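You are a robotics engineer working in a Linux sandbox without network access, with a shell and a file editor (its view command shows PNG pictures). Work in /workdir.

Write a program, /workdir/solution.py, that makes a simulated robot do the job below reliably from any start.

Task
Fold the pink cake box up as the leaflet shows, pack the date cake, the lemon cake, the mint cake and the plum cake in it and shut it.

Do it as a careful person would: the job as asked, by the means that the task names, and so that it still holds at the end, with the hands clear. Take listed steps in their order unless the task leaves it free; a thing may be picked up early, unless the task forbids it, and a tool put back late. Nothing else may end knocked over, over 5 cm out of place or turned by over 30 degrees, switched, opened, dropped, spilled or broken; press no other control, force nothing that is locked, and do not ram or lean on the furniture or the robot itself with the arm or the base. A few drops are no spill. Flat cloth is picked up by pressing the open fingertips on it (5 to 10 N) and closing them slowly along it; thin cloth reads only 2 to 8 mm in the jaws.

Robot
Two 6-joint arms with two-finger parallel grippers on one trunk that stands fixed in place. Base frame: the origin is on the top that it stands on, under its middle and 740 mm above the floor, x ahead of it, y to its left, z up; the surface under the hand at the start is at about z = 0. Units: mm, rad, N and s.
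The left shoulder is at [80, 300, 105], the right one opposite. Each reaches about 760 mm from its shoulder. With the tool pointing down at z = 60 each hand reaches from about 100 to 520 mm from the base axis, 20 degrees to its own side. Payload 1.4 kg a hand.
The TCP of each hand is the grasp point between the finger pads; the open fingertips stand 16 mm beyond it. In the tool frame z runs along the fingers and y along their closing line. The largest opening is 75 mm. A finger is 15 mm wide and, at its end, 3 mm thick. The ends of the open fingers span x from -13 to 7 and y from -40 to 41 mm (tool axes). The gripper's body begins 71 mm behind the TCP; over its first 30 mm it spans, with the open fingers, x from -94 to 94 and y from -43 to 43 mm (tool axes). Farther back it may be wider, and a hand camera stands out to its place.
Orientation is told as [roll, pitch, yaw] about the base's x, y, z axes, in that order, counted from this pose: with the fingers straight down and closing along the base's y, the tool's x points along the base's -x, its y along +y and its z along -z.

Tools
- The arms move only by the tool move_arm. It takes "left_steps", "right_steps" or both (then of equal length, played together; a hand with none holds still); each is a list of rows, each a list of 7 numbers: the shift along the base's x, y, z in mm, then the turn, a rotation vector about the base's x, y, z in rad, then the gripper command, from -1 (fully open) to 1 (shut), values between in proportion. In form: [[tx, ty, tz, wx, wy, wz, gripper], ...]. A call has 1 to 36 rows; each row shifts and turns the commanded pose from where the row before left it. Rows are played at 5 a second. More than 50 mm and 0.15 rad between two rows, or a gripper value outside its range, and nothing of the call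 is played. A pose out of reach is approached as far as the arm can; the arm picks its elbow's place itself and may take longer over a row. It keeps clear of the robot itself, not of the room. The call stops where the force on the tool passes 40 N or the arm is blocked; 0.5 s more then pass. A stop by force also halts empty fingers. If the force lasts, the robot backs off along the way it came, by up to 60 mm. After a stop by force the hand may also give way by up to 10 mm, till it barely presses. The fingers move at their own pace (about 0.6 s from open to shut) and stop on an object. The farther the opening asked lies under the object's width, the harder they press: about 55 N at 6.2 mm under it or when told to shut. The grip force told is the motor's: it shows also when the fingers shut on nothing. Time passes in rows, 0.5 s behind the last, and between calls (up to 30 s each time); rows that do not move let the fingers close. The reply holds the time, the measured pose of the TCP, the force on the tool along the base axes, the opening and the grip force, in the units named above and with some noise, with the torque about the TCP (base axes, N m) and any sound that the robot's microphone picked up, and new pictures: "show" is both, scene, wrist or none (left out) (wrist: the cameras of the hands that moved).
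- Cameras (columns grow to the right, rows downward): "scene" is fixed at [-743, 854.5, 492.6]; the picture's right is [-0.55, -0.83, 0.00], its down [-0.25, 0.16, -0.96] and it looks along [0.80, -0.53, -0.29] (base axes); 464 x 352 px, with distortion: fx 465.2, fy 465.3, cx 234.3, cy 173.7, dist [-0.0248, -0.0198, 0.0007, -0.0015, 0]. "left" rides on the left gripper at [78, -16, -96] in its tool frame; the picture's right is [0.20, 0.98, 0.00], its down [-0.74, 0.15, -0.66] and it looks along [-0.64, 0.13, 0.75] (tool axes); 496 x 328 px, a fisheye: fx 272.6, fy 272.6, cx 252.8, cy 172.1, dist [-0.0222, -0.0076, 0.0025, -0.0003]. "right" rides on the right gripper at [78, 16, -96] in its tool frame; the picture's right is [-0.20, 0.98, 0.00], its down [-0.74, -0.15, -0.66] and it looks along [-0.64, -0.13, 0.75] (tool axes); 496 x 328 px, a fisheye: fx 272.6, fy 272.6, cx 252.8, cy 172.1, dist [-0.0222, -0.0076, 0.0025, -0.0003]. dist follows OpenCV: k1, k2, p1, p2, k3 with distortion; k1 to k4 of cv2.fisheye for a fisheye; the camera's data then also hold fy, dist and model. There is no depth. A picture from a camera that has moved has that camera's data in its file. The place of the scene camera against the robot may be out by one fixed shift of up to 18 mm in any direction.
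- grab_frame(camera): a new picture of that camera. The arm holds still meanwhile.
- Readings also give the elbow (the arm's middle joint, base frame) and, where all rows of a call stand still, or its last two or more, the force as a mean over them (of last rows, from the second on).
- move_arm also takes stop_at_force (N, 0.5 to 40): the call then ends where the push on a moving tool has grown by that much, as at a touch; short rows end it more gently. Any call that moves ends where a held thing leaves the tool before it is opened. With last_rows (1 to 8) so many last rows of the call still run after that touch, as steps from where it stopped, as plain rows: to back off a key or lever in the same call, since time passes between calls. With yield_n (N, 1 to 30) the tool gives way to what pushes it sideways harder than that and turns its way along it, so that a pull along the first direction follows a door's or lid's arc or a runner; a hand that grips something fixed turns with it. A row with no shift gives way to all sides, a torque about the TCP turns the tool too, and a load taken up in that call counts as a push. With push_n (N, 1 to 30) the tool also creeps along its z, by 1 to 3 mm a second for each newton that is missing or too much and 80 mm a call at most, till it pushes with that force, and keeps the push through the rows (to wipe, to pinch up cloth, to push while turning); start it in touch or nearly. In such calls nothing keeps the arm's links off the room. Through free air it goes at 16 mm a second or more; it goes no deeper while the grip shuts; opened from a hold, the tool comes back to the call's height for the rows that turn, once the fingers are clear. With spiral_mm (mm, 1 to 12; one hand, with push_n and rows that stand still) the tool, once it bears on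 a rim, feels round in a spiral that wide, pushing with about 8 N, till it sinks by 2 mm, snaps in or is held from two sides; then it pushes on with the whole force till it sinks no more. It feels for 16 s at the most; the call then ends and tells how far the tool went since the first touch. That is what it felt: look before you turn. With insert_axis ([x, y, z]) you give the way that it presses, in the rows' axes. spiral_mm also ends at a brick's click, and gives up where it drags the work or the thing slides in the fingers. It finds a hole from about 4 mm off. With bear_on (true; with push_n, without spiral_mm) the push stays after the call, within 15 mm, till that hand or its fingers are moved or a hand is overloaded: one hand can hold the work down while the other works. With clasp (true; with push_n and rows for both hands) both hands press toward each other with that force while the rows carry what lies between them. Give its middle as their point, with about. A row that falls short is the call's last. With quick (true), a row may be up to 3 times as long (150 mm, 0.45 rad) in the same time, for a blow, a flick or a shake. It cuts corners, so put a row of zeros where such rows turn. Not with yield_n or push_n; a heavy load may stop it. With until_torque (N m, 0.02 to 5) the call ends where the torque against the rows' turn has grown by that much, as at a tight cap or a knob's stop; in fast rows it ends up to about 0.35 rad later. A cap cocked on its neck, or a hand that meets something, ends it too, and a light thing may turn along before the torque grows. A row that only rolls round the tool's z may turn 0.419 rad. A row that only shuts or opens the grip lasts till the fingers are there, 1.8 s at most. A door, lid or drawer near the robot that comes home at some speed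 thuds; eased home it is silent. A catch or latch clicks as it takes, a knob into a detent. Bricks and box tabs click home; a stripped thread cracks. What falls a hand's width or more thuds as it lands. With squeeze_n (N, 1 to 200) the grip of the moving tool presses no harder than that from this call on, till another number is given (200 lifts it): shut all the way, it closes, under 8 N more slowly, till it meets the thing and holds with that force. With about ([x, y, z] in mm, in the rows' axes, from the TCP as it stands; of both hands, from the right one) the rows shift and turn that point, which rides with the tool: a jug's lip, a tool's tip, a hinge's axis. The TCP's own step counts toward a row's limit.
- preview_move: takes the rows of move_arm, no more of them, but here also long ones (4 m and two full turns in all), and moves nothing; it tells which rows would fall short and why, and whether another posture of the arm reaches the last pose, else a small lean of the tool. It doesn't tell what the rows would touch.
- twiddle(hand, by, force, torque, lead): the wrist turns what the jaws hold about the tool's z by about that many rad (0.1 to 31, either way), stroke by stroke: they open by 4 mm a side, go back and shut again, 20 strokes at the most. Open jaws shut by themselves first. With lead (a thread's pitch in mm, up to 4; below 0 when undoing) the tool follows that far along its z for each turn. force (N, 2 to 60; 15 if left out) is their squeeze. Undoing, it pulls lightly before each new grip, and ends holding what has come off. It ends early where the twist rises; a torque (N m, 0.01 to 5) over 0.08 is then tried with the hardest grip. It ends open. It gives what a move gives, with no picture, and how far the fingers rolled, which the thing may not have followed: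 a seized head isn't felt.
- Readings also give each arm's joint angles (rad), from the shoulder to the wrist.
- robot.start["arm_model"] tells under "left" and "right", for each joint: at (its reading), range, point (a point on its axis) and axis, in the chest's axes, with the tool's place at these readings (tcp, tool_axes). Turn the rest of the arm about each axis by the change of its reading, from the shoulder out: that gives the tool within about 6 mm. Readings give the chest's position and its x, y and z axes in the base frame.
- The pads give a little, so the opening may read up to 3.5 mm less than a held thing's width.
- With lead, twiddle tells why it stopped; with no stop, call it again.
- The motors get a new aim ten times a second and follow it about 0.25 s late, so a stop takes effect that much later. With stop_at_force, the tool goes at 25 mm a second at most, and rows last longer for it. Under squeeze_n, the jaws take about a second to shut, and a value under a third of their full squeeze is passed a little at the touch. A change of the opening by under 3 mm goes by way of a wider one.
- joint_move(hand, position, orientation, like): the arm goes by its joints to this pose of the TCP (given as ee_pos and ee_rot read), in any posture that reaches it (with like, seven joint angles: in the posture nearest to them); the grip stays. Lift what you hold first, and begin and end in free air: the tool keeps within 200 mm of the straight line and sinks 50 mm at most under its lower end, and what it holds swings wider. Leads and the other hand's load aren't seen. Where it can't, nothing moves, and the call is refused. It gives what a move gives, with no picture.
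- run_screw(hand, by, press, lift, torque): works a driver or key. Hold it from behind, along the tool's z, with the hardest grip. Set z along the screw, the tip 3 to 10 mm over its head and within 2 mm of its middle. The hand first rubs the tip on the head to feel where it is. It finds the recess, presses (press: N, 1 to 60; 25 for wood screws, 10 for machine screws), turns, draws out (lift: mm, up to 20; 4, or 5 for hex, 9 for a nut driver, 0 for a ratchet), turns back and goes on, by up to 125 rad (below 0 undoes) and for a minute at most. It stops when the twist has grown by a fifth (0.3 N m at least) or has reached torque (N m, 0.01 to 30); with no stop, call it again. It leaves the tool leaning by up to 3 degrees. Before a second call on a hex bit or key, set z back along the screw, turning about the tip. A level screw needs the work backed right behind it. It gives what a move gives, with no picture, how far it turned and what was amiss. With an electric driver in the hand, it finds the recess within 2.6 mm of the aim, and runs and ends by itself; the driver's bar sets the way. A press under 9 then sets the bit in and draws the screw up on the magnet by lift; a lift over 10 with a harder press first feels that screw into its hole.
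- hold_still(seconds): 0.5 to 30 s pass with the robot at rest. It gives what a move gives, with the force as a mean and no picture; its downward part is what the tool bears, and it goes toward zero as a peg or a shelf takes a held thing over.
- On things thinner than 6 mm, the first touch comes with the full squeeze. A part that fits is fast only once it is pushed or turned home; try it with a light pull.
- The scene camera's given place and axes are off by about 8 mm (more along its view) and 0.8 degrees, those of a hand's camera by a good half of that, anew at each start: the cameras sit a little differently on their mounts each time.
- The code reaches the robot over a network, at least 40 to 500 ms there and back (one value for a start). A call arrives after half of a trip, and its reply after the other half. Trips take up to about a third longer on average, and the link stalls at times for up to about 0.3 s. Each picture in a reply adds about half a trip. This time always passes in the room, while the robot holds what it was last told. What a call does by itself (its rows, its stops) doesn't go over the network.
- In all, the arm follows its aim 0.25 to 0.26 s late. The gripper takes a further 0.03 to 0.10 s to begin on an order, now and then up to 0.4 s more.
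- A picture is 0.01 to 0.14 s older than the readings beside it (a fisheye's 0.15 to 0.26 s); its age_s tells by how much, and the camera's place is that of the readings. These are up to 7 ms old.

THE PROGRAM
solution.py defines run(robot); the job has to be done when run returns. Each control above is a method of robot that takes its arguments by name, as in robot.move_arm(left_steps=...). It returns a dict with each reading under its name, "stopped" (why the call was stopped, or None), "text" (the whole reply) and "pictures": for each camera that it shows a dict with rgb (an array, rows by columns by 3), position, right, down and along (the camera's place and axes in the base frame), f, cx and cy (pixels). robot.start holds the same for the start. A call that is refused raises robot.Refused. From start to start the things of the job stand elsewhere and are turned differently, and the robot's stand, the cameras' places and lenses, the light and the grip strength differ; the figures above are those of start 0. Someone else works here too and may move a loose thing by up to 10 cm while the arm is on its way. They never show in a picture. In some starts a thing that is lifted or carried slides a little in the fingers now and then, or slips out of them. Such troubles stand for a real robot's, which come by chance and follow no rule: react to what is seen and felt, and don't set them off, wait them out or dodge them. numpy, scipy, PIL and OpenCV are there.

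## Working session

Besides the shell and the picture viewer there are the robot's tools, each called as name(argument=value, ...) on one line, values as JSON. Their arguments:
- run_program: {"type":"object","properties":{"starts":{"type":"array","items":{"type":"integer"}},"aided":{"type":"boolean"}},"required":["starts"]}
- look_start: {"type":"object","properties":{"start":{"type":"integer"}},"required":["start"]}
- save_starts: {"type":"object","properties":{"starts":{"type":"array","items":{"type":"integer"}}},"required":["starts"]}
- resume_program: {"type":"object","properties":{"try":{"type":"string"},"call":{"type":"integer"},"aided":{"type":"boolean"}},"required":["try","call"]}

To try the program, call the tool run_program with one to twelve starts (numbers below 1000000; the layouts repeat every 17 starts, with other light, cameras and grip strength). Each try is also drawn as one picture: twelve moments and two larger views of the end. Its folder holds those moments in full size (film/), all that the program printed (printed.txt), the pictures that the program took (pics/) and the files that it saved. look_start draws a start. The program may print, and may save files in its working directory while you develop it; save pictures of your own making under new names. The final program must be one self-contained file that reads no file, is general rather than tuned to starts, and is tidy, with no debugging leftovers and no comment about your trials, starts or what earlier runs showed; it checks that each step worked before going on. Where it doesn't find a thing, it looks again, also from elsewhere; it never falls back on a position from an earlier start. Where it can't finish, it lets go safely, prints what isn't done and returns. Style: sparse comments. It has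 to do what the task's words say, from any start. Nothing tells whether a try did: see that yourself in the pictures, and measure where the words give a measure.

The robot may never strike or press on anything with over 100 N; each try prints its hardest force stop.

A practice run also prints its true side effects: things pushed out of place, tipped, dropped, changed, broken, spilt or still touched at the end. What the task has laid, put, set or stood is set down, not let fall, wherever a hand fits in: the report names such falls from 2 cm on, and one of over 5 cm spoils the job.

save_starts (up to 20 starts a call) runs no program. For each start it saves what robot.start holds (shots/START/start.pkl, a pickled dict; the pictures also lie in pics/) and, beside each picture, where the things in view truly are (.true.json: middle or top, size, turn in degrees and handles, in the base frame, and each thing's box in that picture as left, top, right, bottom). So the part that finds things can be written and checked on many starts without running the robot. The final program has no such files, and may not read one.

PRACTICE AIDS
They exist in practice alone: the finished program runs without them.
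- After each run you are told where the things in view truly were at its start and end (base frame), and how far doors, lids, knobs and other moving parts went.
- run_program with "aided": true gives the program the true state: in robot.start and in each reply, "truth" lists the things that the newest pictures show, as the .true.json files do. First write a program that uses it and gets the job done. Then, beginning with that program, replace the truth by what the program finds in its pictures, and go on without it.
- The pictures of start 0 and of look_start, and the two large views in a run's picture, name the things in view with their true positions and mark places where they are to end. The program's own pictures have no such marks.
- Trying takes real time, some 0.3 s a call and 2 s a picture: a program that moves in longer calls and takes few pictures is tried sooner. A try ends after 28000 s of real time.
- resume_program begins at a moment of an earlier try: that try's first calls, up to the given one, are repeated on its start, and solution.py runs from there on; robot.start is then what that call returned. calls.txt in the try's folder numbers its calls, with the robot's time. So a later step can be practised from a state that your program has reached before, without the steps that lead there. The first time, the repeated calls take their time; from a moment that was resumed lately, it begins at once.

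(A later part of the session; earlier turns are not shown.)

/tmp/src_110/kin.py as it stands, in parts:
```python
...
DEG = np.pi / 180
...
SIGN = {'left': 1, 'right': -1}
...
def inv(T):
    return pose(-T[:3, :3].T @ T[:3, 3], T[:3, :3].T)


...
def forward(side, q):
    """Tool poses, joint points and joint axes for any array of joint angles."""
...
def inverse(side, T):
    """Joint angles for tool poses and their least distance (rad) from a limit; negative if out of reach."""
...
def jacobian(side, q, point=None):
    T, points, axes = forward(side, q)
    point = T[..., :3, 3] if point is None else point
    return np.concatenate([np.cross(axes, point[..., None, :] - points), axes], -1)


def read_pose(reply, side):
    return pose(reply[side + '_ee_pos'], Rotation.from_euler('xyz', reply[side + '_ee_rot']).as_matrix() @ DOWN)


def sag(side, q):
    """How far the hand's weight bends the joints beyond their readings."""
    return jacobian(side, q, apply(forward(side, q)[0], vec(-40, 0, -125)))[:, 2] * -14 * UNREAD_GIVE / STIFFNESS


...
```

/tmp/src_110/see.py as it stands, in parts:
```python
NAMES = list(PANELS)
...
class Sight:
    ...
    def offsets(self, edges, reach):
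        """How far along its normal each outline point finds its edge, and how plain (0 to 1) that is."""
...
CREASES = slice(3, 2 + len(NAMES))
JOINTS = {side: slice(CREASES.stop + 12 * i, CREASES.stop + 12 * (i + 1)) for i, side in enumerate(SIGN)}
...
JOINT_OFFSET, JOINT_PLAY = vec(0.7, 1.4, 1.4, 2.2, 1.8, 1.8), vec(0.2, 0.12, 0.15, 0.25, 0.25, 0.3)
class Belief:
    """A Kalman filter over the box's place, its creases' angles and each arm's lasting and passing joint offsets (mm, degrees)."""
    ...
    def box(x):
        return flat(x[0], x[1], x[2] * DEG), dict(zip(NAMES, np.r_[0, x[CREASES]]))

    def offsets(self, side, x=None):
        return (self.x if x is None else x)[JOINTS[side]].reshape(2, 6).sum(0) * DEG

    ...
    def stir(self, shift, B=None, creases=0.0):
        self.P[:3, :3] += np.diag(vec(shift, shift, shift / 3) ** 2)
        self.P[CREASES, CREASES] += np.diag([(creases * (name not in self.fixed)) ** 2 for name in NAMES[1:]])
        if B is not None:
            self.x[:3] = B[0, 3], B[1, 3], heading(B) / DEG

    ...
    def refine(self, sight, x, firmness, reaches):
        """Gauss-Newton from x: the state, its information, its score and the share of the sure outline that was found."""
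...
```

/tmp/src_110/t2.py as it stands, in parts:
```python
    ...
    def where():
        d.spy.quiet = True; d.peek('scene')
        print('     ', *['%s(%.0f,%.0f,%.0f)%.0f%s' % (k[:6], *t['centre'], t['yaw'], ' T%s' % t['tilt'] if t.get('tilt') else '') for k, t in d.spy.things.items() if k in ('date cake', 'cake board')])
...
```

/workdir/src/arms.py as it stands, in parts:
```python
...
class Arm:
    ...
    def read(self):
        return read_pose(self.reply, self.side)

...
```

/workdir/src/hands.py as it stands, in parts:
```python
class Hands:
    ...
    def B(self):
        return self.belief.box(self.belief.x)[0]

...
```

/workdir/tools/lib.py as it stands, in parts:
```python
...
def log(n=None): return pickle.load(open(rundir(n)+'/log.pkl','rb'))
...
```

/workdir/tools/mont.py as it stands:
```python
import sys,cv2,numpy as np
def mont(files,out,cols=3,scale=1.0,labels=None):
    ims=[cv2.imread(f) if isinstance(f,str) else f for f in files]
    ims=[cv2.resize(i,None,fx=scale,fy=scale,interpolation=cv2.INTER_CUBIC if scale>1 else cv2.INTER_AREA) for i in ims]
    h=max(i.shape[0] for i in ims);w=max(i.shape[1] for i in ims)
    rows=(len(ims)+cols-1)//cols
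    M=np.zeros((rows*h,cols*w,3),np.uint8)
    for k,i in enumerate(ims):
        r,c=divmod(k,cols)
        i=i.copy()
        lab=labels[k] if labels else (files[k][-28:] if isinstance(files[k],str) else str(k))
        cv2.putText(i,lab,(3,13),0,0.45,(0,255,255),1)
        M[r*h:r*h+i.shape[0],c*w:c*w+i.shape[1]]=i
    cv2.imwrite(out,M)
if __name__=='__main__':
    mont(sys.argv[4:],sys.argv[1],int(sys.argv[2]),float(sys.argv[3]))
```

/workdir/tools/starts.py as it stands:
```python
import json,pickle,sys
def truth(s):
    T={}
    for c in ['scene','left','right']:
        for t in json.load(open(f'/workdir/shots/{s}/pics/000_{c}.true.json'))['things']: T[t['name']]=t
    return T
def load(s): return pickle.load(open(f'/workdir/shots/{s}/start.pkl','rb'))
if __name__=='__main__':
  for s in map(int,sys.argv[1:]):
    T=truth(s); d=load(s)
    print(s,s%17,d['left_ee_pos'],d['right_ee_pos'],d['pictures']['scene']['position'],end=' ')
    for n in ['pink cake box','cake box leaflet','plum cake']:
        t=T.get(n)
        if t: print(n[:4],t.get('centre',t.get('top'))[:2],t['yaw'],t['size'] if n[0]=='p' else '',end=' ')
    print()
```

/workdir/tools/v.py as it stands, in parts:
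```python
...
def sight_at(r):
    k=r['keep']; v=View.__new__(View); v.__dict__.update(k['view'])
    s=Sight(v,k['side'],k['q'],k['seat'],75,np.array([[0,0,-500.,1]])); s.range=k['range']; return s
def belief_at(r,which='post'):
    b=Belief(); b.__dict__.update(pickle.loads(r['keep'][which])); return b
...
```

View /workdir/view/a.png

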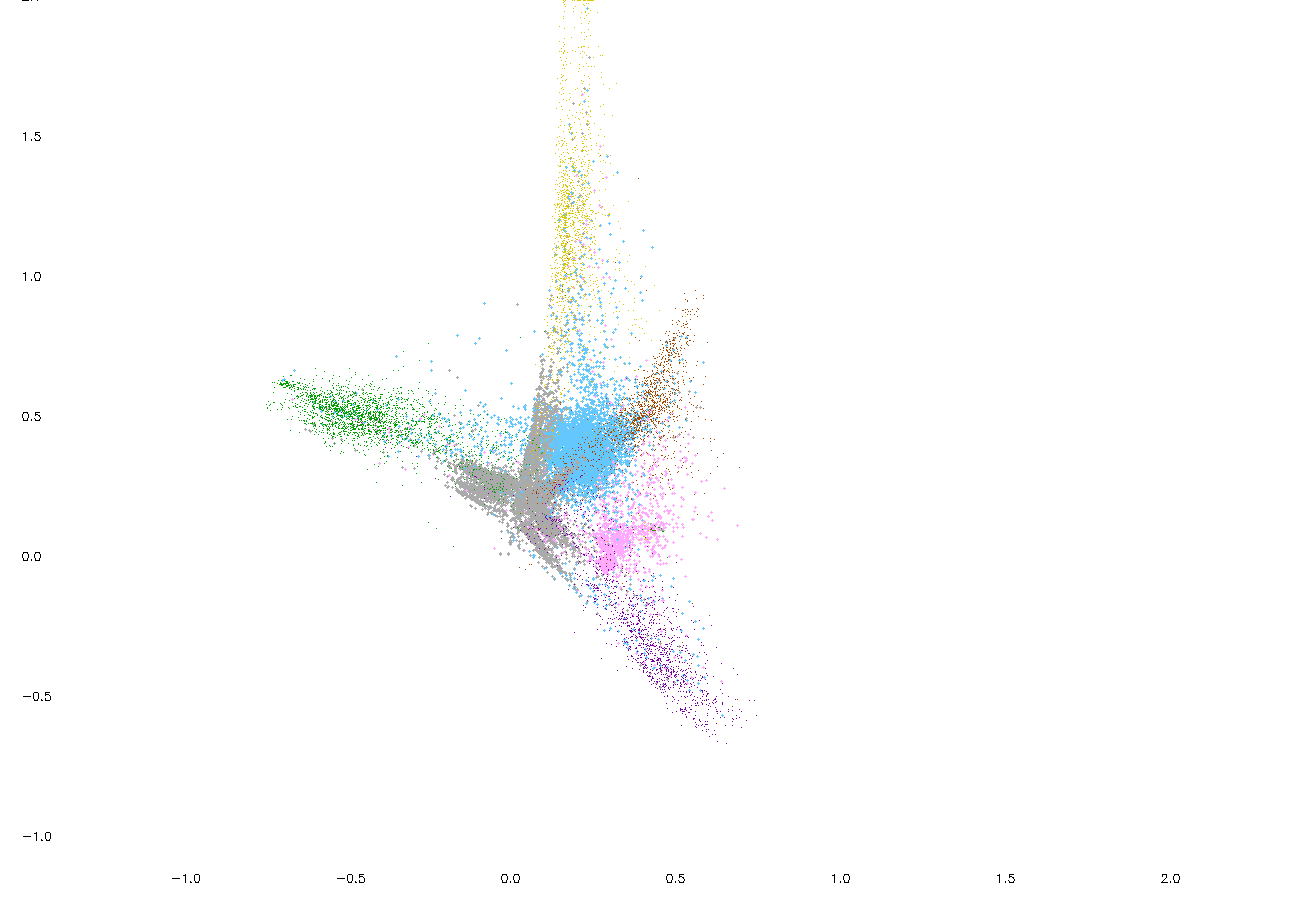

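```bash
cd /workdir && cat src/see.py; sed -n 1,64p src/box.py
```

```text
NAMES = list(PANELS)
CARRIES = np.eye(len(NAMES), dtype=bool)
for _k, _name in enumerate(NAMES[1:], 1):
    CARRIES[:, _k] |= CARRIES[:, NAMES.index(PANELS[_name][0])]
BORDERS = np.array([np.resize(ConvexHull(outline).equations, (8, 3)) for *_, outline in PANELS.values()])
HINGE_POINTS = np.array([(*point, CARD / 2, 1) for _, point, _, _ in PANELS.values()])
HINGE_AXES = np.array([(out[1], -out[0], 0, 0) for _, _, out, _ in PANELS.values()], float)


def outline_samples(step=7):
    """Points along the panels' outlines: panel, place, outward direction and the panel that joins there (-1 at a cut edge)."""
    rows = []
    for k, (*_, outline) in enumerate(PANELS.values()):
        hull = ConvexHull(outline)
        for (a, b), normal in zip(hull.points[hull.simplices], hull.equations[:, :2]):
            n = int(norm(b - a) / step) + 1
            for p in a + (np.arange(n)[:, None] + 0.5) / n * (b - a):
                gaps = (BORDERS @ vec(*p + 0.5 * normal, 1)).max(-1)
                tab = 4 * (p[0] > 185 and 29 < abs(p[1]) < 61)
                rows.append((k, (p[0] + tab, p[1], 0), (*normal, 0), gaps.argmin() if gaps.min() < 0 else -1))
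    return [np.array(column) for column in zip(*rows)]


OWNER, SPOT, OUTWARD, JOINED = outline_samples()


def crossings(frames, eye, points, margin):
    """For each panel, how far (mm) behind each point the line of sight passes through it; nan if it does not."""
    R, origin = frames[:, :3, :3], frames[:, None, :3, 3]
    c, d = (eye - origin) @ R, (points - eye) @ R
    t = (CARD / 2 - c[..., 2]) / (d[..., 2] + 1e-9)
    slant = np.minimum(np.abs((d[..., :2] / (d[..., 2:] + 1e-9)) @ BORDERS[..., :2].transpose(0, 2, 1)), 12)
    gap = (c + t[..., None] * d)[..., :2] @ BORDERS[..., :2].transpose(0, 2, 1) + BORDERS[:, None, :, 2] - margin * slant
    return np.where((gap.max(-1) < margin) & (t > 0), (t - 1) * norm(points - eye), np.nan)


class Edges:
    """The outline points that a camera at pose C can see."""

    def __init__(self, sight, C, B, angles):
        self.frames = B @ np.array(list(panel_frames(angles).values())[1:])
        R, origin, eye, cut = self.frames[OWNER, :3, :3], self.frames[OWNER, :3, 3], C[:3, 3], JOINED < 0
        up, out = R[:, :, 2], dot(R, OUTWARD[:, None])
        inner = (dot(eye - origin, up) > CARD / 2)[:, None]
        p = dot(R, SPOT[:, None]) + origin + inner * CARD * (up - ~cut[:, None] * out / 2)
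        across = (1 - 2 * inner) * CARD * up
        uv, ahead, beyond, under = sight.view.project(np.array([p, p + np.cross(up, out), p + out, p + across]), C)
        normal, bare = (ahead - uv)[:, ::-1] * (1, -1), cut & (dot(eye - p, out) > 0) & (p[:, 2] > 7)
        normal *= (np.sign(dot(normal, np.where(bare[:, None], under, beyond) - uv)) / (norm(normal) + 1e-9))[:, None]
        broad, strip = dot(normal, beyond - uv) > 0.12, bare & (dot(normal, under - uv) > 1.8)
        fold = dot(up, self.frames[JOINED, :3, 2]) < 0.8
        keep = np.flatnonzero(sight.shows(uv, norm(p - eye)) & (broad | strip) & (cut | fold))
        other = np.arange(len(NAMES))[:, None] != OWNER
        keep = keep[~((crossings(self.frames, eye, (p - 2.5 * out * ~strip[:, None])[keep], 1.2) < -0.5) & other[:, keep]).any(0)]
        past = p + np.where(strip[:, None], 1.7 * across, 3.5 * out)
        backed = ((crossings(self.frames, eye, past[keep], 0.8) > -9) & other[:, keep]).any(0)
        near, far = backed | broad[keep], keep[backed & strip[keep]]
        self.sure = np.r_[(~backed | strip[keep])[near], strip[far]]
        near = keep[near]
        self.owner, self.weight = OWNER[np.r_[near, far]], np.minimum(norm(ahead - uv), 1)[np.r_[near, far]]
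        self.p, self.uv, self.normal = np.r_[p[near], (p + across)[far]], np.r_[uv[near], under[far]], np.r_[normal[near], -normal[far]]


# A finger's outline in the tool's frame, y counted from its pad: the edges that the camera sees, then its root and rail
FINGER = np.array([(5.8, 0, 16), (6.6, 2.6, 16), (6.6, 7.4, -11.3), (6.8, 22.2, -47), (-59.7, 2.9, -45), (-4, -0.7, 16), (7, 24, -59), (-70, 24, -60), (-70, 2, -60)])
RAIL = np.array([(-27, y, -63) for y in range(-90, 91, 30)] + [(-27, y, -110) for y in range(90, -91, -30)], float)


def finger_outlines(opening):
    return [(FINGER + Y * opening / 2) * (1, f, 1) for f in (1, -1)]


def camera_seat(views, mount):
    """Where a hand's camera truly sits, told by its open fingers."""
    grey = cv2.GaussianBlur(np.mean([view.rgb.mean(-1) for view in views], 0).astype(np.float32), (0, 0), 0.8)
    lines = [(F[k], F[k + 1], f, n) for F, f in zip(finger_outlines(WIDE), (1, -1)) for k, n in ((0, 3), (1, 9), (2, 8), (4, 8))]
    p = np.vstack([np.linspace(a, b, n + 2)[1:-1] for a, b, _, n in lines])
    along = np.vstack([np.tile(f * unit(b - a), (n, 1)) for a, b, f, n in lines])
    normal = (views[0].project(p + along, mount) - views[0].project(p, mount))[:, ::-1] * (1, -1)

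    def contrast(x, width):
        uv = views[0].project(p + x[:, None, :3] + np.cross(x[:, None, 3:], p), mount)
        outer, inner = (sample(grey, uv + s * (1.5 + 5 * width) * normal / norm(normal)[:, None]) for s in (1, -1))
        return np.tanh((outer - inner) / grey.mean() * 1.5).mean(-1) - 15 * dot(x[:, 3:], x[:, 3:])

    x = climb(contrast, np.zeros(6), (5, 4, 7, 0.006, 0.006, 0.006), 10, 2000, 30)[0]
    return inv(pose(x[:3], rot(x[3:]))) @ mount


class Sight:
    """A hand camera's picture made ready for finding things: its pinkness, and how far it sees past the robot."""

    def __init__(self, view, side, q, seat, opening, balls):
        self.view, self.side, self.q, self.seat = view, side, q, seat
        self.rgb = cv2.GaussianBlur(view.rgb.astype(np.float32), (0, 0), 1.0)
        self.pink = np.log(self.rgb + 6) @ np.float32([1, -1.6, 0.6])
        rays = view.rays(np.stack(np.meshgrid(np.arange(2, view.w + 2, 4), np.arange(2, view.h + 2, 4)), -1))
        ahead = rays @ balls[:, :3].T
        hit = (ahead > 0) & (dot(balls[:, :3], balls[:, :3]) - ahead ** 2 < (balls[:, 3] + 3) ** 2)
        self.range = np.where(hit, ahead - balls[:, 3], 1e4).min(-1).astype(np.float32)
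        for points in *finger_outlines(opening), RAIL:
            hull = cv2.convexHull(np.round(view.project(points, seat) / 4 - 0.5).astype(np.int32))
            cv2.polylines(cv2.fillConvexPoly(self.range, hull, 0), [hull], True, 0, 2)

    def shows(self, uv, distance):
        u, v = np.moveaxis(np.clip(uv, 0, (self.view.w - 1, self.view.h - 1)).astype(int) // 4, -1, 0)
        return self.view.inside(uv, 4) & (self.range[v, u] > distance)

    def offsets(self, edges, reach):
        """How far along its normal each outline point finds its edge, and how plain (0 to 1) that is."""
        steps = np.arange(-reach - 3, reach + 4.0)
        line = edges.uv[:, None] + steps[:, None] * edges.normal[:, None]
        aside = edges.normal[:, None, ::-1] * (1.5, -1.5)
        level = sum(sample(self.pink, line + s * aside) for s in (-1, 0, 1)) / 3
        drop = (level[:, :-4] + level[:, 1:-3] - level[:, 3:-1] - level[:, 4:]) / 2
        drop = np.where(edges.sure[:, None], drop, np.abs(drop))
        peak = (drop[:, 1:-1] >= np.maximum(drop[:, :-2], drop[:, 2:])) & self.shows(line[:, 3:-3], 1)
        plain = peak * np.clip((drop[:, 1:-1] - 0.04) / 0.08, 0, 1)
        i, k = np.arange(len(line)), ((plain + peak * drop[:, 1:-1]) / (1 + (steps[3:-3] / reach) ** 2)).argmax(1)
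        a, b, c = drop[i, k], drop[i, k + 1], drop[i, k + 2]
        return steps[k + 3] + np.clip(0.5 * (c - a) / np.maximum(2 * b - a - c, 1e-4), -1, 1), plain[i, k]


CREASES = slice(3, 2 + len(NAMES))
JOINTS = {side: slice(CREASES.stop + 12 * i, CREASES.stop + 12 * (i + 1)) for i, side in enumerate(SIGN)}
FOUND = 0.62
JOINT_OFFSET, JOINT_PLAY = vec(0.7, 1.4, 1.4, 2.2, 1.8, 1.8), vec(0.2, 0.12, 0.15, 0.25, 0.25, 0.3)


class Belief:
    """A Kalman filter over the box's place, its creases' angles and each arm's lasting and passing joint offsets (mm, degrees)."""

    def __init__(self):
        self.x = np.zeros(JOINTS['right'].stop)
        self.P = np.diag(np.r_[40, 40, 10, np.full(len(NAMES) - 1, 0.3), np.tile(np.r_[JOINT_OFFSET, JOINT_PLAY], 2)] ** 2)
        self.postures, self.fixed, self.suspects = dict.fromkeys(SIGN, np.zeros(6)), set(NAMES), []

    @staticmethod
    def box(x):
        return flat(x[0], x[1], x[2] * DEG), dict(zip(NAMES, np.r_[0, x[CREASES]]))

    def offsets(self, side, x=None):
        return (self.x if x is None else x)[JOINTS[side]].reshape(2, 6).sum(0) * DEG

    def doubt(self, name):
        return np.sqrt(np.diag(self.P)[2 + NAMES.index(name)])

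    def expect(self, name, angle, doubt):
        (self.fixed.add if doubt < 1 else self.fixed.discard)(name)
        k = 2 + NAMES.index(name)
        self.P[k] = self.P[:, k] = 0
        self.x[k], self.P[k, k] = angle, doubt ** 2

    def stir(self, shift, B=None, creases=0.0):
        self.P[:3, :3] += np.diag(vec(shift, shift, shift / 3) ** 2)
        self.P[CREASES, CREASES] += np.diag([(creases * (name not in self.fixed)) ** 2 for name in NAMES[1:]])
        if B is not None:
            self.x[:3] = B[0, 3], B[1, 3], heading(B) / DEG

    def suspect(self, B=None, **angles):
        """Notes another state that the next pictures are to be tried against."""
        B, angles = self.box(self.x)[0] if B is None else B, dict(self.box(self.x)[1], **angles)
        self.suspects.append([B[0, 3], B[1, 3], self.x[2] + wrap(heading(B) - self.x[2] * DEG) / DEG, *(angles[name] for name in NAMES[1:])])

    def moved(self, side, q):
        play = np.arange(len(self.x))[JOINTS[side]][6:]
        fade = np.ones(len(self.x))
        fade[play] = 0.7 * np.exp(-norm(q - self.postures[side]))
        self.x, self.P, self.postures[side] = self.x * fade, self.P * fade * fade[:, None], q
        self.P[play, play] += (1 - fade[play] ** 2) * JOINT_PLAY ** 2

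    def slopes(self, sight, x):
        """The edges in view, and how they move across the picture with each part of the state."""
        T, points, axes = forward(sight.side, sight.q + self.offsets(sight.side, x))
        edges = Edges(sight, T @ sight.seat, *self.box(x))
        slope = dot(sight.view.project(edges.p + 0.1 * np.eye(3)[:, None], T @ sight.seat) - edges.uv, edges.normal).T / 0.1
        points = np.vstack([dot(edges.frames, HINGE_POINTS[:, None])[:, :3], points])
        axes = np.vstack([Z, dot(edges.frames, HINGE_AXES[:, None])[1:, :3], -axes])
        swing = (np.cross(edges.p, slope) @ axes.T + slope @ np.cross(points, axes).T) * DEG
        J = np.zeros((len(slope), len(x)))
        J[:, :CREASES.stop] = np.hstack([slope[:, :2], swing[:, :-6] * CARRIES.T[edges.owner]])
        J[:, JOINTS[sight.side]] = np.tile(swing[:, -6:], 2)
        return edges, J

    def haze(self, sight, names, P=None):
        """The doubt about the hand's place over the box and about the named creases; under 1 is good enough."""
        P = self.P if P is None else P
        tip, J = apply(forward(sight.side, sight.q)[0], TIP), np.zeros((3, len(self.x)))
        J[:, :3] = -np.column_stack([X, Y, np.cross(Z, tip - self.x[:3]) * DEG])
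        J[:, JOINTS[sight.side]] = np.tile(jacobian(sight.side, sight.q, tip)[:, :3].T * DEG, 2)
        return np.sqrt(max([np.trace(J @ P @ J.T) / 16] + [np.diag(P)[2 + NAMES.index(name)] / 16 for name in names]))

    def promise(self, sight, names):
        edges, J = self.slopes(sight, self.x)
        return self.haze(sight, names, np.linalg.inv(np.linalg.inv(self.P) + J.T @ (J * 0.2 * (edges.weight * edges.sure)[:, None])))

    def refine(self, sight, x, firmness, reaches):
        """Gauss-Newton from x: the state, its information, its score and the share of the sure outline that was found."""
        for reach in reaches:
            edges, J = self.slopes(sight, x)
            if len(J) < 4 or x[CREASES].max() > 140:
                return x, firmness, -99.0, 0.0
            miss, plain = sight.offsets(edges, reach)
            step = np.zeros(len(x))
            for scale in reach, reach / 2, reach / 3:
                w = plain * edges.weight * np.where(edges.sure, 0.5, 0.12) / (1 + ((miss - J @ step) / max(scale, 1.5)) ** 2) ** 2
                H = J.T @ (J * w[:, None]) + firmness
                step = np.linalg.solve(H, J.T @ (w * miss) - firmness @ (x - self.x))
            x = x + step
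        found = plain * np.exp(-0.5 * (miss / 1.5) ** 2)
        score = np.where(edges.sure, 1.7 * found - 0.7, 0.6 * found - 0.15) @ edges.weight - (x - self.x) @ firmness @ (x - self.x) / 3
        return x, H, score, (found * edges.sure) @ edges.weight / (edges.sure @ edges.weight + 4)

    def update(self, sight):
        """Fits the box to a picture from many starts; returns the share of its outline that was found."""
        self.moved(sight.side, sight.q)
        firmness, doubt, rng = np.linalg.inv(self.P), np.sqrt(np.diag(self.P)), np.random.default_rng(0)
        fits = [self.refine(sight, np.r_[x, self.x[len(x):]], firmness, (20, 10, 5, 3)) for x in [self.x, *self.suspects]]
        for _ in range(1 + (doubt[CREASES].max() > 5)):
            starts = np.tile(max(fits, key=lambda fit: fit[2])[0], (int(min(4 + doubt[0] ** 2 / 12, 150)), 1))
            starts[:, :3] = self.x[:3] + rng.normal(size=(len(starts), 3)) * (doubt[:3] + (3, 3, 1))
            fits += [self.refine(sight, x, firmness, (30, 20, 10, 5, 3)) for x in starts]
            for k in np.flatnonzero(doubt[CREASES] > 5) + CREASES.start:
                best = max(fits, key=lambda fit: fit[2])[0]
                for angle in np.arange(max(self.x[k] - 3 * doubt[k], min(self.x[k] - 10, 0)), min(self.x[k] + 3 * doubt[k], 130), 9):
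                    fits.append(self.refine(sight, np.r_[best[:k], angle, best[k + 1:]], firmness, (10, 5, 3)))
        scores = np.array([fit[2] for fit in fits])
        x, H, _, share = self.refine(sight, fits[scores.argmax()][0], firmness, (3, 3))
        if share >= FOUND:
            rivals = np.average([(fit[0] - x) ** 2 for fit in fits], 0, np.exp((scores - scores.max()) / 1.2))
            self.x, self.P = x, np.linalg.inv(H) + np.diag(rivals * (np.arange(len(x)) < CREASES.stop))
        return share


CARD = 3.0


def both_ways(half):
    return half + [(x, -y) for x, y in half[::-1]]


def blank_panels():
    """name: (parent, point on its crease, direction away from the parent, outline), all in the flat blank."""
    panels = {
        'base': (None, (0, 0), (1, 0), both_ways([(-86.5, 81.5), (86.5, 81.5)])),
        'front': ('base', (86.5, 0), (1, 0), both_ways([(86.5, 82.8), (134, 82.8)])),
        'top': ('front', (134, 0), (1, 0), both_ways([(134, 79.5), (141.5, 79.5)])),
        'inner': ('top', (141.5, 0), (1, 0), both_ways([(141.5, 79.5), (185.5, 77)])),
        'back': ('base', (-86.5, 0), (-1, 0), both_ways([(-135, 81.5), (-86.5, 81.5)])),
        'lid': ('back', (-135, 0), (-1, 0), both_ways([(-297, 77.5), (-135, 77.5)])),
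        'tuck': ('lid', (-297, 0), (-1, 0), both_ways([(-337, 60), (-297, 71)])),
    }
    for s, mark in (1, '+'), (-1, '-'):
        for name, parent, point, out, outline in (
                ('side', 'base', (0, 81.5), (0, 1), [(-83, 81.5), (-83, 129.5), (83, 129.5), (83, 81.5)]),
                ('fear', 'side' + mark, (83, 106), (1, 0), [(83, 83.5), (83, 128), (125, 128), (141, 118), (141, 83.5)]),
                ('bear', 'side' + mark, (-83, 106), (-1, 0), [(-138, 83.5), (-138, 118), (-122, 128), (-83, 128), (-83, 83.5)]),
                ('wing', 'lid', (-216, 77.5), (0, 1), [(-289, 77.5), (-274, 116), (-184, 116), (-165, 107), (-150, 96), (-142, 85), (-140.5, 77.5)])):
            panels[name + mark] = (parent, (point[0], s * point[1]), (out[0], s * out[1]), [(x, s * y) for x, y in outline][::s])
    return panels


PANELS = blank_panels()


def panel_frames(angles):
    """Where each panel's points of the flat blank lie in the box's frame; angles in degrees."""
    frames = {None: np.eye(4)}
    for name, (parent, point, out, _) in PANELS.items():
        frames[name] = frames[parent] @ turn_about(vec(*point, CARD / 2), angles.get(name, 0) * DEG * vec(out[1], -out[0], 0))
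    return frames


def crease(name, along=0.0):
    """Frame on the table under a crease of the flat blank, y away from the parent panel."""
    _, point, out, _ = PANELS[name]
    R = frame(Z, vec(*out, 0))
    return pose(vec(*point, 0) + along * R[:, 0], R)


def rim_points(angles, step=45):
    frames, points = panel_frames(angles), []
    for name, (*_, outline) in PANELS.items():
        corners = np.array([(x, y, CARD / 2) for x, y in outline])
        for a, b in zip(corners, np.roll(corners, 1, 0)):
            points += list(apply(frames[name], np.linspace(a, b, int(norm(b - a) / step) + 1, endpoint=False)))
    return np.unique(np.round(np.array(points) / 4), axis=0) * 4


def raised_panels(angles):
    return [name for name, F in panel_frames(angles).items() if F[2, 2] < 0.99 or F[2, 3] > 5]


def carried(name):
    """A panel and all that hang on it."""
    return [name] + [panel for child in PANELS if PANELS[child][0] == name for panel in carried(child)]
```

```bash
cd /workdir && cat tools/kept.py | head -40; ls tools; cat > /tmp/off.py <<'E'
import sys; A=sys.argv; sys.argv=A[:1]
exec(open('/workdir/tools/v.py').read())
np.set_printoptions(precision=1,suppress=True,linewidth=170)
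# last belief offsets and box error for every full log
for d in sorted(glob.glob('/workdir/runs/1[01][0-9]_start*'),key=lambda d:int(d.split('start')[1])%17):
    if int(d.split('/')[-1][:3]) not in (110,117,118): continue
    L=pickle.load(open(d+'/log.pkl','rb')); K=[r for r in L if 'keep' in r and 'post' in r['keep'] and r['n']<=31]
    k=K[-1]['keep']; b=belief_at(K[-1]); B=b.box(b.x)[0]
    print(d.split('/')[-1].ljust(12),int(d.split('start')[1])%17,(B[:2,3]-k['B'][:2,3]).round(),b.offsets('left')/DEG,b.offsets('right')/DEG)
E
python /tmp/off.py
```

```text
exec(open('/workdir/tools/lib.py').read()); exec(open('/workdir/tools/data.py').read())
def kept(n):
    """kept views of a run; .C = calibrated camera pose, .C0 = as read"""
    K=[r['keep']|{'n':r['n']} for r in log(n) if 'keep' in r]; out=[]
    for k in K:
        last=[x for x in K if x['side']==k['side']][-1]
        v=View.__new__(View); v.__dict__.update(k['view'])
        s=Sight(v,k['side'],k['q'],last['seat'],75,np.array([[0,0,-500.,1]])); s.range=np.minimum(s.range,k['range'])
        s.C=forward(s.side,s.q+last['offsets'])[0]@last['seat']; s.C0=forward(s.side,s.q)[0]@last['seat']; s.tag=k['tag']; s.things=k['things']; s.n=k['n']; s.mount=k['mount']; out.append(s)
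    return out
def place(t): return flat(*t['centre'][:2],t['yaw']*DEG)
def draw(im,s,C,pts,col=(0,255,0),k=1):
    for a,b in zip(pts,np.roll(pts,1,0)):
        uv=s.view.project(np.linspace(a,b,12),C)
        uv=uv[uv[:,0]>-5000]
        if len(uv): cv2.polylines(im,[np.round(((uv+.5)*k-.5)*8).astype(np.int32)],False,col,1,cv2.LINE_AA,3)
def bright(s,k=1):
    im=bgr(s.view.rgb).astype(float); im=np.clip(im*150/np.percentile(im.max(-1),70),0,255).astype(np.uint8)
    return im if k==1 else cv2.resize(im,None,fx=k,fy=k,interpolation=cv2.INTER_CUBIC)
b.sh
ck.py
data.py
ed.py
kept.py
lib.py
mont.py
moves.py
o.sh
p.sh
starts.py
tr.py
tw.py
v.py
110_start0   0 [-2.  5.] [-0.3  0.  -0.4  1.4  1.7 -1.6] [ 0.7  0.  -0.4 -1.9 -0.5 -1.1]
117_start1   1 [-1. -1.] [ 0.5 -1.4  0.7 -0.8  1.1 -0. ] [-0.2  0.3  0.5  0.5  1.8  2.7]
110_start1   1 [-1. -1.] [ 0.5 -1.3  0.6 -0.7  1.1  0.2] [-0.2  0.3  0.5  0.7  1.8  2.6]
118_start2   2 [-4.  2.] [ 0.9 -1.5  1.  -0.5  2.4 -3.7] [-0.7  0.1 -0.3  1.9 -1.8 -0.5]
117_start2   2 [-4.  2.] [ 0.9 -1.5  0.9 -0.6  2.4 -3.6] [-0.8  0.1 -0.3  1.8 -1.9 -0.6]
117_start20  3 [2. 7.] [-1.1 -0.2  0.4  1.2  1.6 -1.1] [ 1.6 -0.9 -0.4 -2.  -0.6  0.1]
118_start20  3 [2. 9.] [-1.2 -0.4  0.7  1.3  1.8 -1.4] [ 1.6 -0.5 -0.5 -1.8 -1.1 -0. ]
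110_start5   5 [  1. -10.] [ 1.3 -1.7  0.7 -2.3 -0.6  1. ] [-2.  -0.6  1.4  2.1 -0.4 -0.2]
117_start5   5 [  1. -10.] [ 1.3 -1.6  0.6 -2.3 -0.7  0.9] [-2.1 -0.6  1.4  2.2 -0.4 -0.3]
118_start5   5 [  1. -10.] [ 1.3 -1.6  0.6 -2.3 -0.7  0.8] [-2.  -0.6  1.6  2.1 -0.4 -0.1]
110_start7   7 [ 7. -2.] [-0.8 -0.8  0.4 -1.9 -0.3  1.8] [ 0.9 -0.8  0.6 -3.5  0.9  0.6]
117_start9   9 [ 8. -9.] [ 0.4 -1.3  0.9 -3.7 -1.8  0.9] [-1.4 -1.1  1.   0.4  1.5  1.9]
117_start11  11 [-15.   1.] [-1.1 -1.5  1.4  2.2  0.9  4.9] [ 0.3 -0.6  0.2  1.7 -1.5 -1.6]
118_start14  14 [-6. -1.] [-0.5 -0.8  0.4  0.8  0.1  1. ] [-0.  -0.3  0.6  0.2  0.5  2. ]
118_start32  15 [ 2. -2.] [ 0.3 -1.   0.6 -0.8  1.  -1. ] [-0.  -0.6  0.8 -0.3  0.4  1.1]
117_start15  15 [-1. -0.] [ 0.4 -1.1  0.5 -0.7  1.1 -0.7] [ 0.3 -0.4  0.6 -0.1  0.4  1.2]
118_start15  15 [-1. -0.] [ 0.4 -1.1  0.5 -0.8  1.2 -0.6] [ 0.3 -0.2  0.3 -0.1  0.3  1.3]
117_start16  16 [ 16. -13.] [ 1.  -0.4 -0.7 -4.9 -1.7  1.7] [-1.5 -0.5  0.5 -1.2  1.5 -2.3]
118_start33  16 [ 17. -11.] [ 1.1 -0.5 -0.4 -5.  -1.5  1.9] [-1.3 -0.7  0.2 -1.2  1.2 -1.9]
118_start16  16 [ 17. -12.] [ 0.8 -0.4 -0.5 -4.9 -1.7  1.4] [-1.3 -0.8  0.2 -1.3  1.3 -2.2]
```

```bash
cd /workdir && cat > /tmp/pp.py <<'E'
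import sys; A=sys.argv; sys.argv=A[:1]
exec(open('/workdir/tools/v.py').read())
out={}
for run,start in (110,7),(110,5),(110,0),(110,1),(117,9),(118,16),(117,11),(118,2):
    L=log((run,start)); K=[r for r in L if 'keep' in r]; rows=[]
    seats={r['keep']['side']:r['keep']['seat'] for r in K}
    for r in K:
        k=r['keep']; side=k['side']
        if k['B'] is None or not any(t['name']=='pink cake box' for t in r['truth']): continue
        s=sight_at(r); s.seat=seats[side]
        b=Belief(); b.stir(0,k['B']); post=belief_at(r) if 'post' in k else None
        if post is not None and k['share']<0.75: continue
        x=b.x; x[CREASES]=[k['known'].get(n,0) for n in NAMES[1:]] if post is None else post.x[CREASES]
        b.P=np.diag(np.r_[0.5,0.5,0.3,np.where(x[CREASES]>3,3,0.5),np.tile(np.r_[np.full(6,8.),np.full(6,.01)],2)]**2)
        x0=x.copy()
        if post is None: post=belief_at([q for q in K if 'post' in q['keep']][3])
        T=k['B']@inv(post.box(post.x)[0])@forward(side,s.q+post.offsets(side))[0]
        x0[JOINTS[side]][:6]=(inverse(side,T)[0]-s.q)/DEG
        x1,H,sc,share=b.refine(s,x0,np.linalg.inv(b.P),(10,5,3,3,3))
        if share>0.75:
            i=np.arange(len(x))[JOINTS[side]][:6]
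            rows.append((r['n'],side,s.q,x1[i],np.linalg.inv(H)[np.ix_(i,i)]))
    out[run,start]=rows; print(run,start,len(K),len(rows))
pickle.dump(out,open('/tmp/pp.pkl','wb'))
E
python /tmp/pp.py
cat > /tmp/pf.py <<'E'
exec(open('/workdir/tools/lib.py').read())
np.set_printoptions(precision=1,suppress=True,linewidth=190)
D=pickle.load(open('/tmp/pp.pkl','rb'))
def cols(side,q,kind):
    T=forward(side,q)[0]; Ji=np.linalg.inv(jacobian(side,q).T)/DEG; M=[np.eye(6)]
    if 'b' in kind: M.append(Ji[:,:3])
    if 't' in kind: M.append(Ji[:,:3]@T[:3,:3])
    if 'r' in kind: M.append(Ji[:,3:]@T[:3,:3]*DEG)
    if 's' in kind: M.append((sag(side,q)/DEG)[:,None])
    return np.hstack(M)
for key,rows in D.items():
  for side in SIGN:
    R=[r for r in rows if r[1]==side]
    if len(R)<12: continue
    print(key,side,len(R))
    for kind in '','b','t','r','tr':
        H=0;g=0;S=[]
        for n,_,q,x,C in R:
            M=cols(side,q,kind); W=np.linalg.inv(C+np.diag(JOINT_PLAY**2)); H=H+M.T@W@M; g=g+M.T@W@x; S.append((M,W,x))
        p=np.linalg.solve(H+np.eye(len(g))/100,g); chi=[(x-M@p)@W@(x-M@p) for M,W,x in S]
        print('   ',kind.ljust(3),'chi %.1f med %.1f'%(np.mean(chi),np.median(chi)),p)
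E
python /tmp/pf.py
```

```text
110 7 110 62
110 5 124 68
110 0 152 66
110 1 92 58
117 9 36 27
118 16 66 31
117 11 15 10
118 2 41 25
(110, 7) left 43
        chi 7.1 med 6.7 [ 0.1 -1.5  1.2 -1.8 -0.4  1.6]
    b   chi 6.0 med 5.2 [-0.  -1.   0.2 -1.4 -0.4  1.5 -3.   1.  -1.9]
    t   chi 6.2 med 5.8 [-0.  -1.4  1.9 -2.6 -0.4  1.5  0.3 -1.6 -3.8]
    r   chi 6.1 med 5.9 [-0.  -1.3  1.  -1.6 -0.4  3.7 -0.  -0.4  2.2]
    tr  chi 5.8 med 5.6 [-0.  -1.2  1.6 -2.3 -0.4  1.4  0.4 -1.7 -3.2 -0.  -0.4 -0.1]
(110, 7) right 19
        chi 10.8 med 7.7 [ 1.6 -0.6 -0.2 -2.4  0.7  1.5]
    b   chi 4.4 med 3.6 [ 0.4  0.2 -0.6 -2.8  0.9  0.7 -9.3  1.9  2. ]
    t   chi 10.5 med 7.2 [ 1.7 -0.6  0.4 -2.9  0.7  1.6 -0.9 -0.2 -2.3]
    r   chi 10.2 med 7.5 [ 1.6 -0.4 -0.3 -2.3  0.6  0.8  0.2 -0.5  0.7]
    tr  chi 9.9 med 6.9 [ 1.7 -0.4  0.4 -2.9  0.7  0.9 -0.8  0.3 -2.5  0.1 -0.5  0.7]
(110, 5) left 44
        chi 11.1 med 8.6 [ 0.3 -2.2  1.6 -2.6 -0.2  1.2]
    b   chi 5.3 med 5.0 [-0.2 -1.2  0.5 -2.6 -0.1  1.  -7.2 -0.7  1. ]
    t   chi 8.9 med 6.8 [ 0.2 -1.9  1.5 -2.8 -0.2  1.3  2.3 -1.8 -1.8]
    r   chi 10.0 med 8.0 [ 0.1 -2.2  1.6 -2.5 -0.4  3.5 -0.2 -0.1  2.5]
    tr  chi 8.8 med 6.8 [ 0.2 -1.9  1.5 -2.8 -0.3  1.3  2.3 -1.7 -1.9 -0.1 -0.1  0. ]
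(110, 5) right 24
        chi 9.0 med 8.5 [-2.   1.3 -0.9  2.5 -1.3 -1. ]
    b   chi 5.1 med 4.5 [-0.7  0.3 -0.   2.7 -1.2 -0.  11.3 -0.5 -1.8]
    t   chi 8.7 med 8.0 [-2.   1.  -0.9  2.8 -1.3 -1.  -1.   0.4  2.3]
    r   chi 8.7 med 8.2 [-2.1  1.4 -1.   2.7 -1.3 -0.3  0.  -0.3 -0.8]
    tr  chi 8.5 med 7.5 [-2.   1.2 -1.2  3.  -1.3 -0.5 -0.8  0.1  2.4 -0.  -0.3 -0.6]
(110, 0) left 41
        chi 17.8 med 13.6 [ 0.2  1.1 -1.5  0.9  1.  -2.2]
    b   chi 6.8 med 5.9 [ 0.  -0.5  0.2  1.1  1.  -2.4  7.8 -5.4  0.6]
    t   chi 16.2 med 12.6 [-0.   1.  -3.1  2.7  1.1 -2.3  0.4 -0.4  8. ]
    r   chi 17.2 med 11.7 [ 0.1  0.9 -1.3  0.7  0.9 -2.3 -0.1  0.5 -0.1]
    tr  chi 15.8 med 11.3 [-0.   0.8 -2.9  2.4  1.  -1.4  0.5  0.6  7.4 -0.   0.4  0.9]
(110, 0) right 25
        chi 6.1 med 3.8 [ 0.4 -1.   0.6 -1.5  0.2 -0.3]
    b   chi 4.8 med 3.5 [-0.3 -1.2  0.7 -1.4  0.1 -0.9 -4.   3.8  0.3]
    t   chi 5.0 med 2.2 [ 0.4 -0.7  1.  -2.2  0.2 -0.4 -0.6  0.7 -4.3]
    r   chi 5.8 med 2.5 [ 0.3 -1.   0.5 -1.4  0.1  0.6  0.1 -0.3 -1. ]
    tr  chi 4.8 med 2.3 [ 0.3 -0.6  0.9 -2.1  0.1 -0.1 -0.5  0.4 -4.2  0.1 -0.3 -0.4]
(110, 1) left 45
        chi 7.0 med 4.9 [ 0.3 -0.8  0.  -0.3  0.7  0.2]
    b   chi 6.7 med 4.5 [ 0.2 -1.1  0.8 -0.8  0.7  0.1  1.5 -1.5  2. ]
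    t   chi 6.0 med 3.6 [ 0.3 -0.9  0.7 -0.8  0.6  0.2 -2.   0.9 -1.8]
    r   chi 6.6 med 4.3 [ 0.3 -0.9  0.1 -0.3  0.5 -1.  -0.2  0.2 -1.2]
    tr  chi 5.7 med 3.5 [ 0.2 -0.9  0.8 -0.8  0.4 -0.3 -2.   0.8 -2.2 -0.2  0.2 -0.4]
(110, 1) right 13
        chi 3.3 med 2.2 [-0.1  0.3 -0.4  0.7  1.7  2.2]
    b   chi 2.2 med 1.5 [ 0.  -1.1  1.7  0.2  1.6  2.2  5.8  3.6 -0.2]
    t   chi 3.2 med 1.6 [-0.2  0.2 -0.2  0.7  1.6  2.1 -1.   0.1  0.6]
    r   chi 3.1 med 2.2 [-0.   0.3 -0.3  0.6  1.9  2.  -0.3 -0.1  0.3]
    tr  chi 3.0 med 1.7 [-0.1  0.1 -0.1  0.6  1.8  1.3 -0.9  0.6  0.7 -0.3 -0.1  0.9]
(117, 9) left 22
        chi 12.1 med 9.8 [-0.5 -3.5  3.2 -3.7 -1.6  0.7]
    b   chi 3.4 med 3.2 [ -0.7  -1.1   1.5  -4.6  -1.7   0.6 -11.6   2.    5.5]
    t   chi 8.7 med 7.9 [-0.3 -3.4  4.7 -5.5 -1.6  0.9  0.5 -1.5 -7.8]
    r   chi 11.0 med 9.9 [-0.7 -3.7  3.4 -3.9 -1.7  2.8 -0.2  0.1  2.2]
    tr  chi 8.4 med 6.6 [-0.4 -3.5  4.9 -5.7 -1.7  1.   0.2 -1.5 -8.  -0.2  0.2  0.1]
(118, 16) left 27
        chi 38.5 med 26.5 [-0.1 -4.2  4.1 -4.6 -1.8  1.7]
    b   chi 7.1 med 3.7 [ -1.2  -1.3   0.6  -5.   -1.6   1.  -20.2  -1.9   2.4]
    t   chi 26.6 med 16.9 [ -0.3  -4.2   8.   -8.9  -1.9   1.7  -0.4  -1.2 -17.5]
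    r   chi 37.2 med 33.2 [-0.  -4.   4.  -4.4 -1.6  1.9  0.3 -0.6  0.2]
    tr  chi 26.1 med 17.6 [ -0.2  -4.1   7.8  -8.7  -1.7   1.4  -0.5  -1.4 -17.    0.3  -0.3  -0.3]
(118, 2) left 20
        chi 7.6 med 4.0 [ 1.3 -0.9  0.1 -0.   1.6 -4.1]
    b   chi 4.5 med 2.2 [ 0.5 -1.   1.  -0.5  1.7 -4.7  1.2 -5.4  3.9]
    t   chi 6.5 med 3.8 [ 1.2 -0.8 -0.8  0.8  1.6 -4.2  1.3  1.3  3.6]
    r   chi 7.3 med 3.6 [ 1.3 -0.9  0.1 -0.1  1.5 -5.2 -0.1  0.1 -1.2]
    tr  chi 6.4 med 3.6 [ 1.1 -0.8 -0.8  0.7  1.5 -2.9  1.4  2.2  3.6 -0.2  0.   1.2]
```

```bash
cd /workdir && cat > /tmp/pf2.py <<'E'
exec(open('/workdir/tools/lib.py').read())
np.set_printoptions(precision=1,suppress=True,linewidth=190)
D=pickle.load(open('/tmp/pp.pkl','rb'))
for key,rows in D.items():
  st=starts.load(key[1])
  for side in SIGN:
    R=[r for r in rows if r[1]==side]
    if len(R)<12: continue
    q0=inverse(side,read_pose(st,side))[0]; J0=jacobian(side,q0)[:,:3].T*DEG
    o=[]
    for kind in 'b','j','z':
        H=0;g=0;S=[]
        for n,_,q,x,C in R:
            Ji=(np.linalg.inv(jacobian(side,q).T)/DEG)[:,:3]
            M=np.eye(6)-Ji@J0
            if kind=='b': M=np.hstack([M,Ji])
            if kind=='z': M=np.hstack([M,Ji[:,2:]])
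            W=np.linalg.inv(C+np.diag(JOINT_PLAY**2)); H=H+M.T@W@M; g=g+M.T@W@x; S.append((M,W,x))
        p=np.linalg.solve(H+np.eye(len(g))/100,g); chi=[(x-M@p)@W@(x-M@p) for M,W,x in S]
        o+=[kind,'%.1f'%np.mean(chi)]+([p[6:],np.sqrt(np.diag(np.linalg.inv(H)))[6:]] if kind=='b' else [p])
    print(key,side[0],read_pose(st,side)[:3,3].round(),*o, 'sag',jacobian(side,q0)[:,:3].T@sag(side,q0))
E
python /tmp/pf2.py
```

```text
(110, 7) l [396. 295. 123.] b 6.0 [ 1.6 -1.2  1.9] [0.5 0.4 0.3] j 8.0 [-0.4 -0.8  0.2 -1.5 -0.5  1.3] z 6.3 [-0.4 -1.   0.1 -1.3 -0.4  1.3  2. ] sag [-0.8  0.  -3.3]
(110, 7) r [ 392. -296.  127.] b 4.4 [4.5 2.3 0.5] [1.1 0.8 0.5] j 5.9 [-0.2  0.  -0.9 -2.4  1.   0.3] z 5.7 [-0.3  0.  -1.  -2.2  1.1  0.2  0.8] sag [-0.6 -0.  -3.3]
(110, 5) l [393. 295. 121.] b 5.3 [ 1.4 -0.6  3.4] [0.4 0.4 0.2] j 11.3 [-0.4 -0.6  0.5 -2.9 -0.2  0.8] z 5.6 [-0.5 -1.3  0.3 -2.3 -0.1  0.8  3.6] sag [-0.7  0.  -3.3]
(110, 5) r [ 399. -296.  124.] b 5.1 [ 0.5 -1.3 -1.2] [1.1 1.  0.5] j 5.3 [-0.7  0.1  0.3  2.7 -1.2 -0. ] z 5.2 [-0.6  0.   0.3  2.6 -1.2  0.  -0.8] sag [-0.8 -0.  -3.4]
(110, 0) l [397. 296. 126.] b 6.8 [ 2.4 -0.7  3.4] [0.5 0.4 0.3] j 12.0 [-0.1  0.3 -1.3  2.1  1.  -2.4] z 7.3 [-0.3 -0.6 -0.7  2.1  1.1 -2.5  3.7] sag [-0.7  0.  -3.3]
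(110, 0) r [ 304. -296.  127.] b 4.8 [-1.6  1.3  1.2] [1.1 1.  0.5] j 5.2 [-0.2 -1.1  0.6 -1.6  0.2 -0.8] z 4.9 [-0.2 -0.9  0.4 -1.5  0.2 -0.9  1.3] sag [-0.9 -0.  -2.3]
(110, 1) l [397. 295. 121.] b 6.7 [ 1.1 -0.4  4.4] [0.4 0.3 0.3] j 13.4 [ 0.1  0.2 -0.4 -0.5  0.5  0.1] z 6.8 [-0.1 -1.1  0.5 -0.3  0.7 -0.1  4.6] sag [-0.8  0.  -3.3]
(110, 1) r [ 398. -295.  124.] b 2.2 [-1.4  0.9 -0. ] [3.  1.5 0.9] j 2.2 [ 0.1 -0.8  1.1  0.3  1.6  2.3] z 2.2 [ 0.1 -0.8  1.2  0.3  1.6  2.3 -0. ] sag [-0.7 -0.  -3.4]
(117, 9) l [393. 296. 122.] b 3.4 [1.4 0.4 2.3] [0.6 0.5 0.4] j 6.2 [-0.9 -0.2  0.5 -4.2 -1.8  0.4] z 3.8 [-0.8 -1.2  1.1 -4.1 -1.6  0.5  2.7] sag [-0.7  0.  -3.3]
(118, 16) l [397. 296. 128.] b 7.1 [-2.1 -0.6  3.4] [0.5 0.4 0.3] j 13.7 [-0.7 -0.7  0.8 -5.6 -1.9  1.4] z 7.7 [-0.8 -1.   0.3 -5.  -1.7  1.3  3.2] sag [-0.8  0.  -3.3]
(118, 2) l [397. 296. 121.] b 4.5 [-0.9  0.2  5.3] [0.6 0.6 0.5] j 10.3 [ 0.6  0.4  0.7 -1.1  1.6 -4.7] z 4.6 [ 0.6 -1.   1.2 -0.8  1.7 -4.6  5.1] sag [-0.8  0.  -3.3]
```

```bash
cd /workdir && cat > /tmp/pf3.py <<'E'
exec(open('/workdir/tools/lib.py').read())
np.set_printoptions(precision=1,suppress=True,linewidth=190)
for key in (118,16),(118,33),(117,11),(118,15):
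    L=log(key); st=starts.load(key[1]%17)
    print(key,[np.array(st['arm_model'][s]['joints'][0]['point'] if 'joints' in st['arm_model'][s] else 0) for s in SIGN])
    for r in [L[0],*L[30:64:4]]:
        k=[k for k in r if k.startswith('left_joint')][0]; q=np.delete(r[k],2)
        T=read_pose(r,'left'); print(r['n'],T[:3,3].round(),forward('left',q)[0][:3,3]-T[:3,3],(q-inverse('left',T)[0])/DEG, (q[2]/DEG).round(), r['left_elbow']-forward('left',q)[1][2])
E
python /tmp/pf3.py
```

```text
(118, 16) [array(0), array(0)]
1 [368. 298. 348.] [-0.2  0.3 -0.4] [-0.1 -0.1  0.3 -0.1 -0.1 -0.1] 55.0 [-0.3  0.1 -0.1]
31 [622. 225.  94.] [ 0.1 -0.2  0.6] [ 0.  -0.  -0.1  0.1 -0.  -0. ] 50.0 [0.4 0.4 0.5]
35 [635.  95. 117.] [-0.3 -0.6  0.5] [ 0.1 -0.1  0.2 -0.1  0.  -0. ] 47.0 [0.1 0.3 0. ]
39 [691. 115.  56.] [0.2 0.2 0.3] [-0.  -0.   0.  -0.1  0.1  0. ] 59.0 [ 0.5 -0.4  0.4]Traceback (most recent call last):
  File "/tmp/pf3.py", line 7, in <module>
    k=[k for k in r if k.startswith('left_joint')][0]; q=np.delete(r[k],2)
      ~~~~~~~~~~~~~~~~~~~~~~~~~~~~~~~~~~~~~~~~~~~~^^^
IndexError: list index out of range
```

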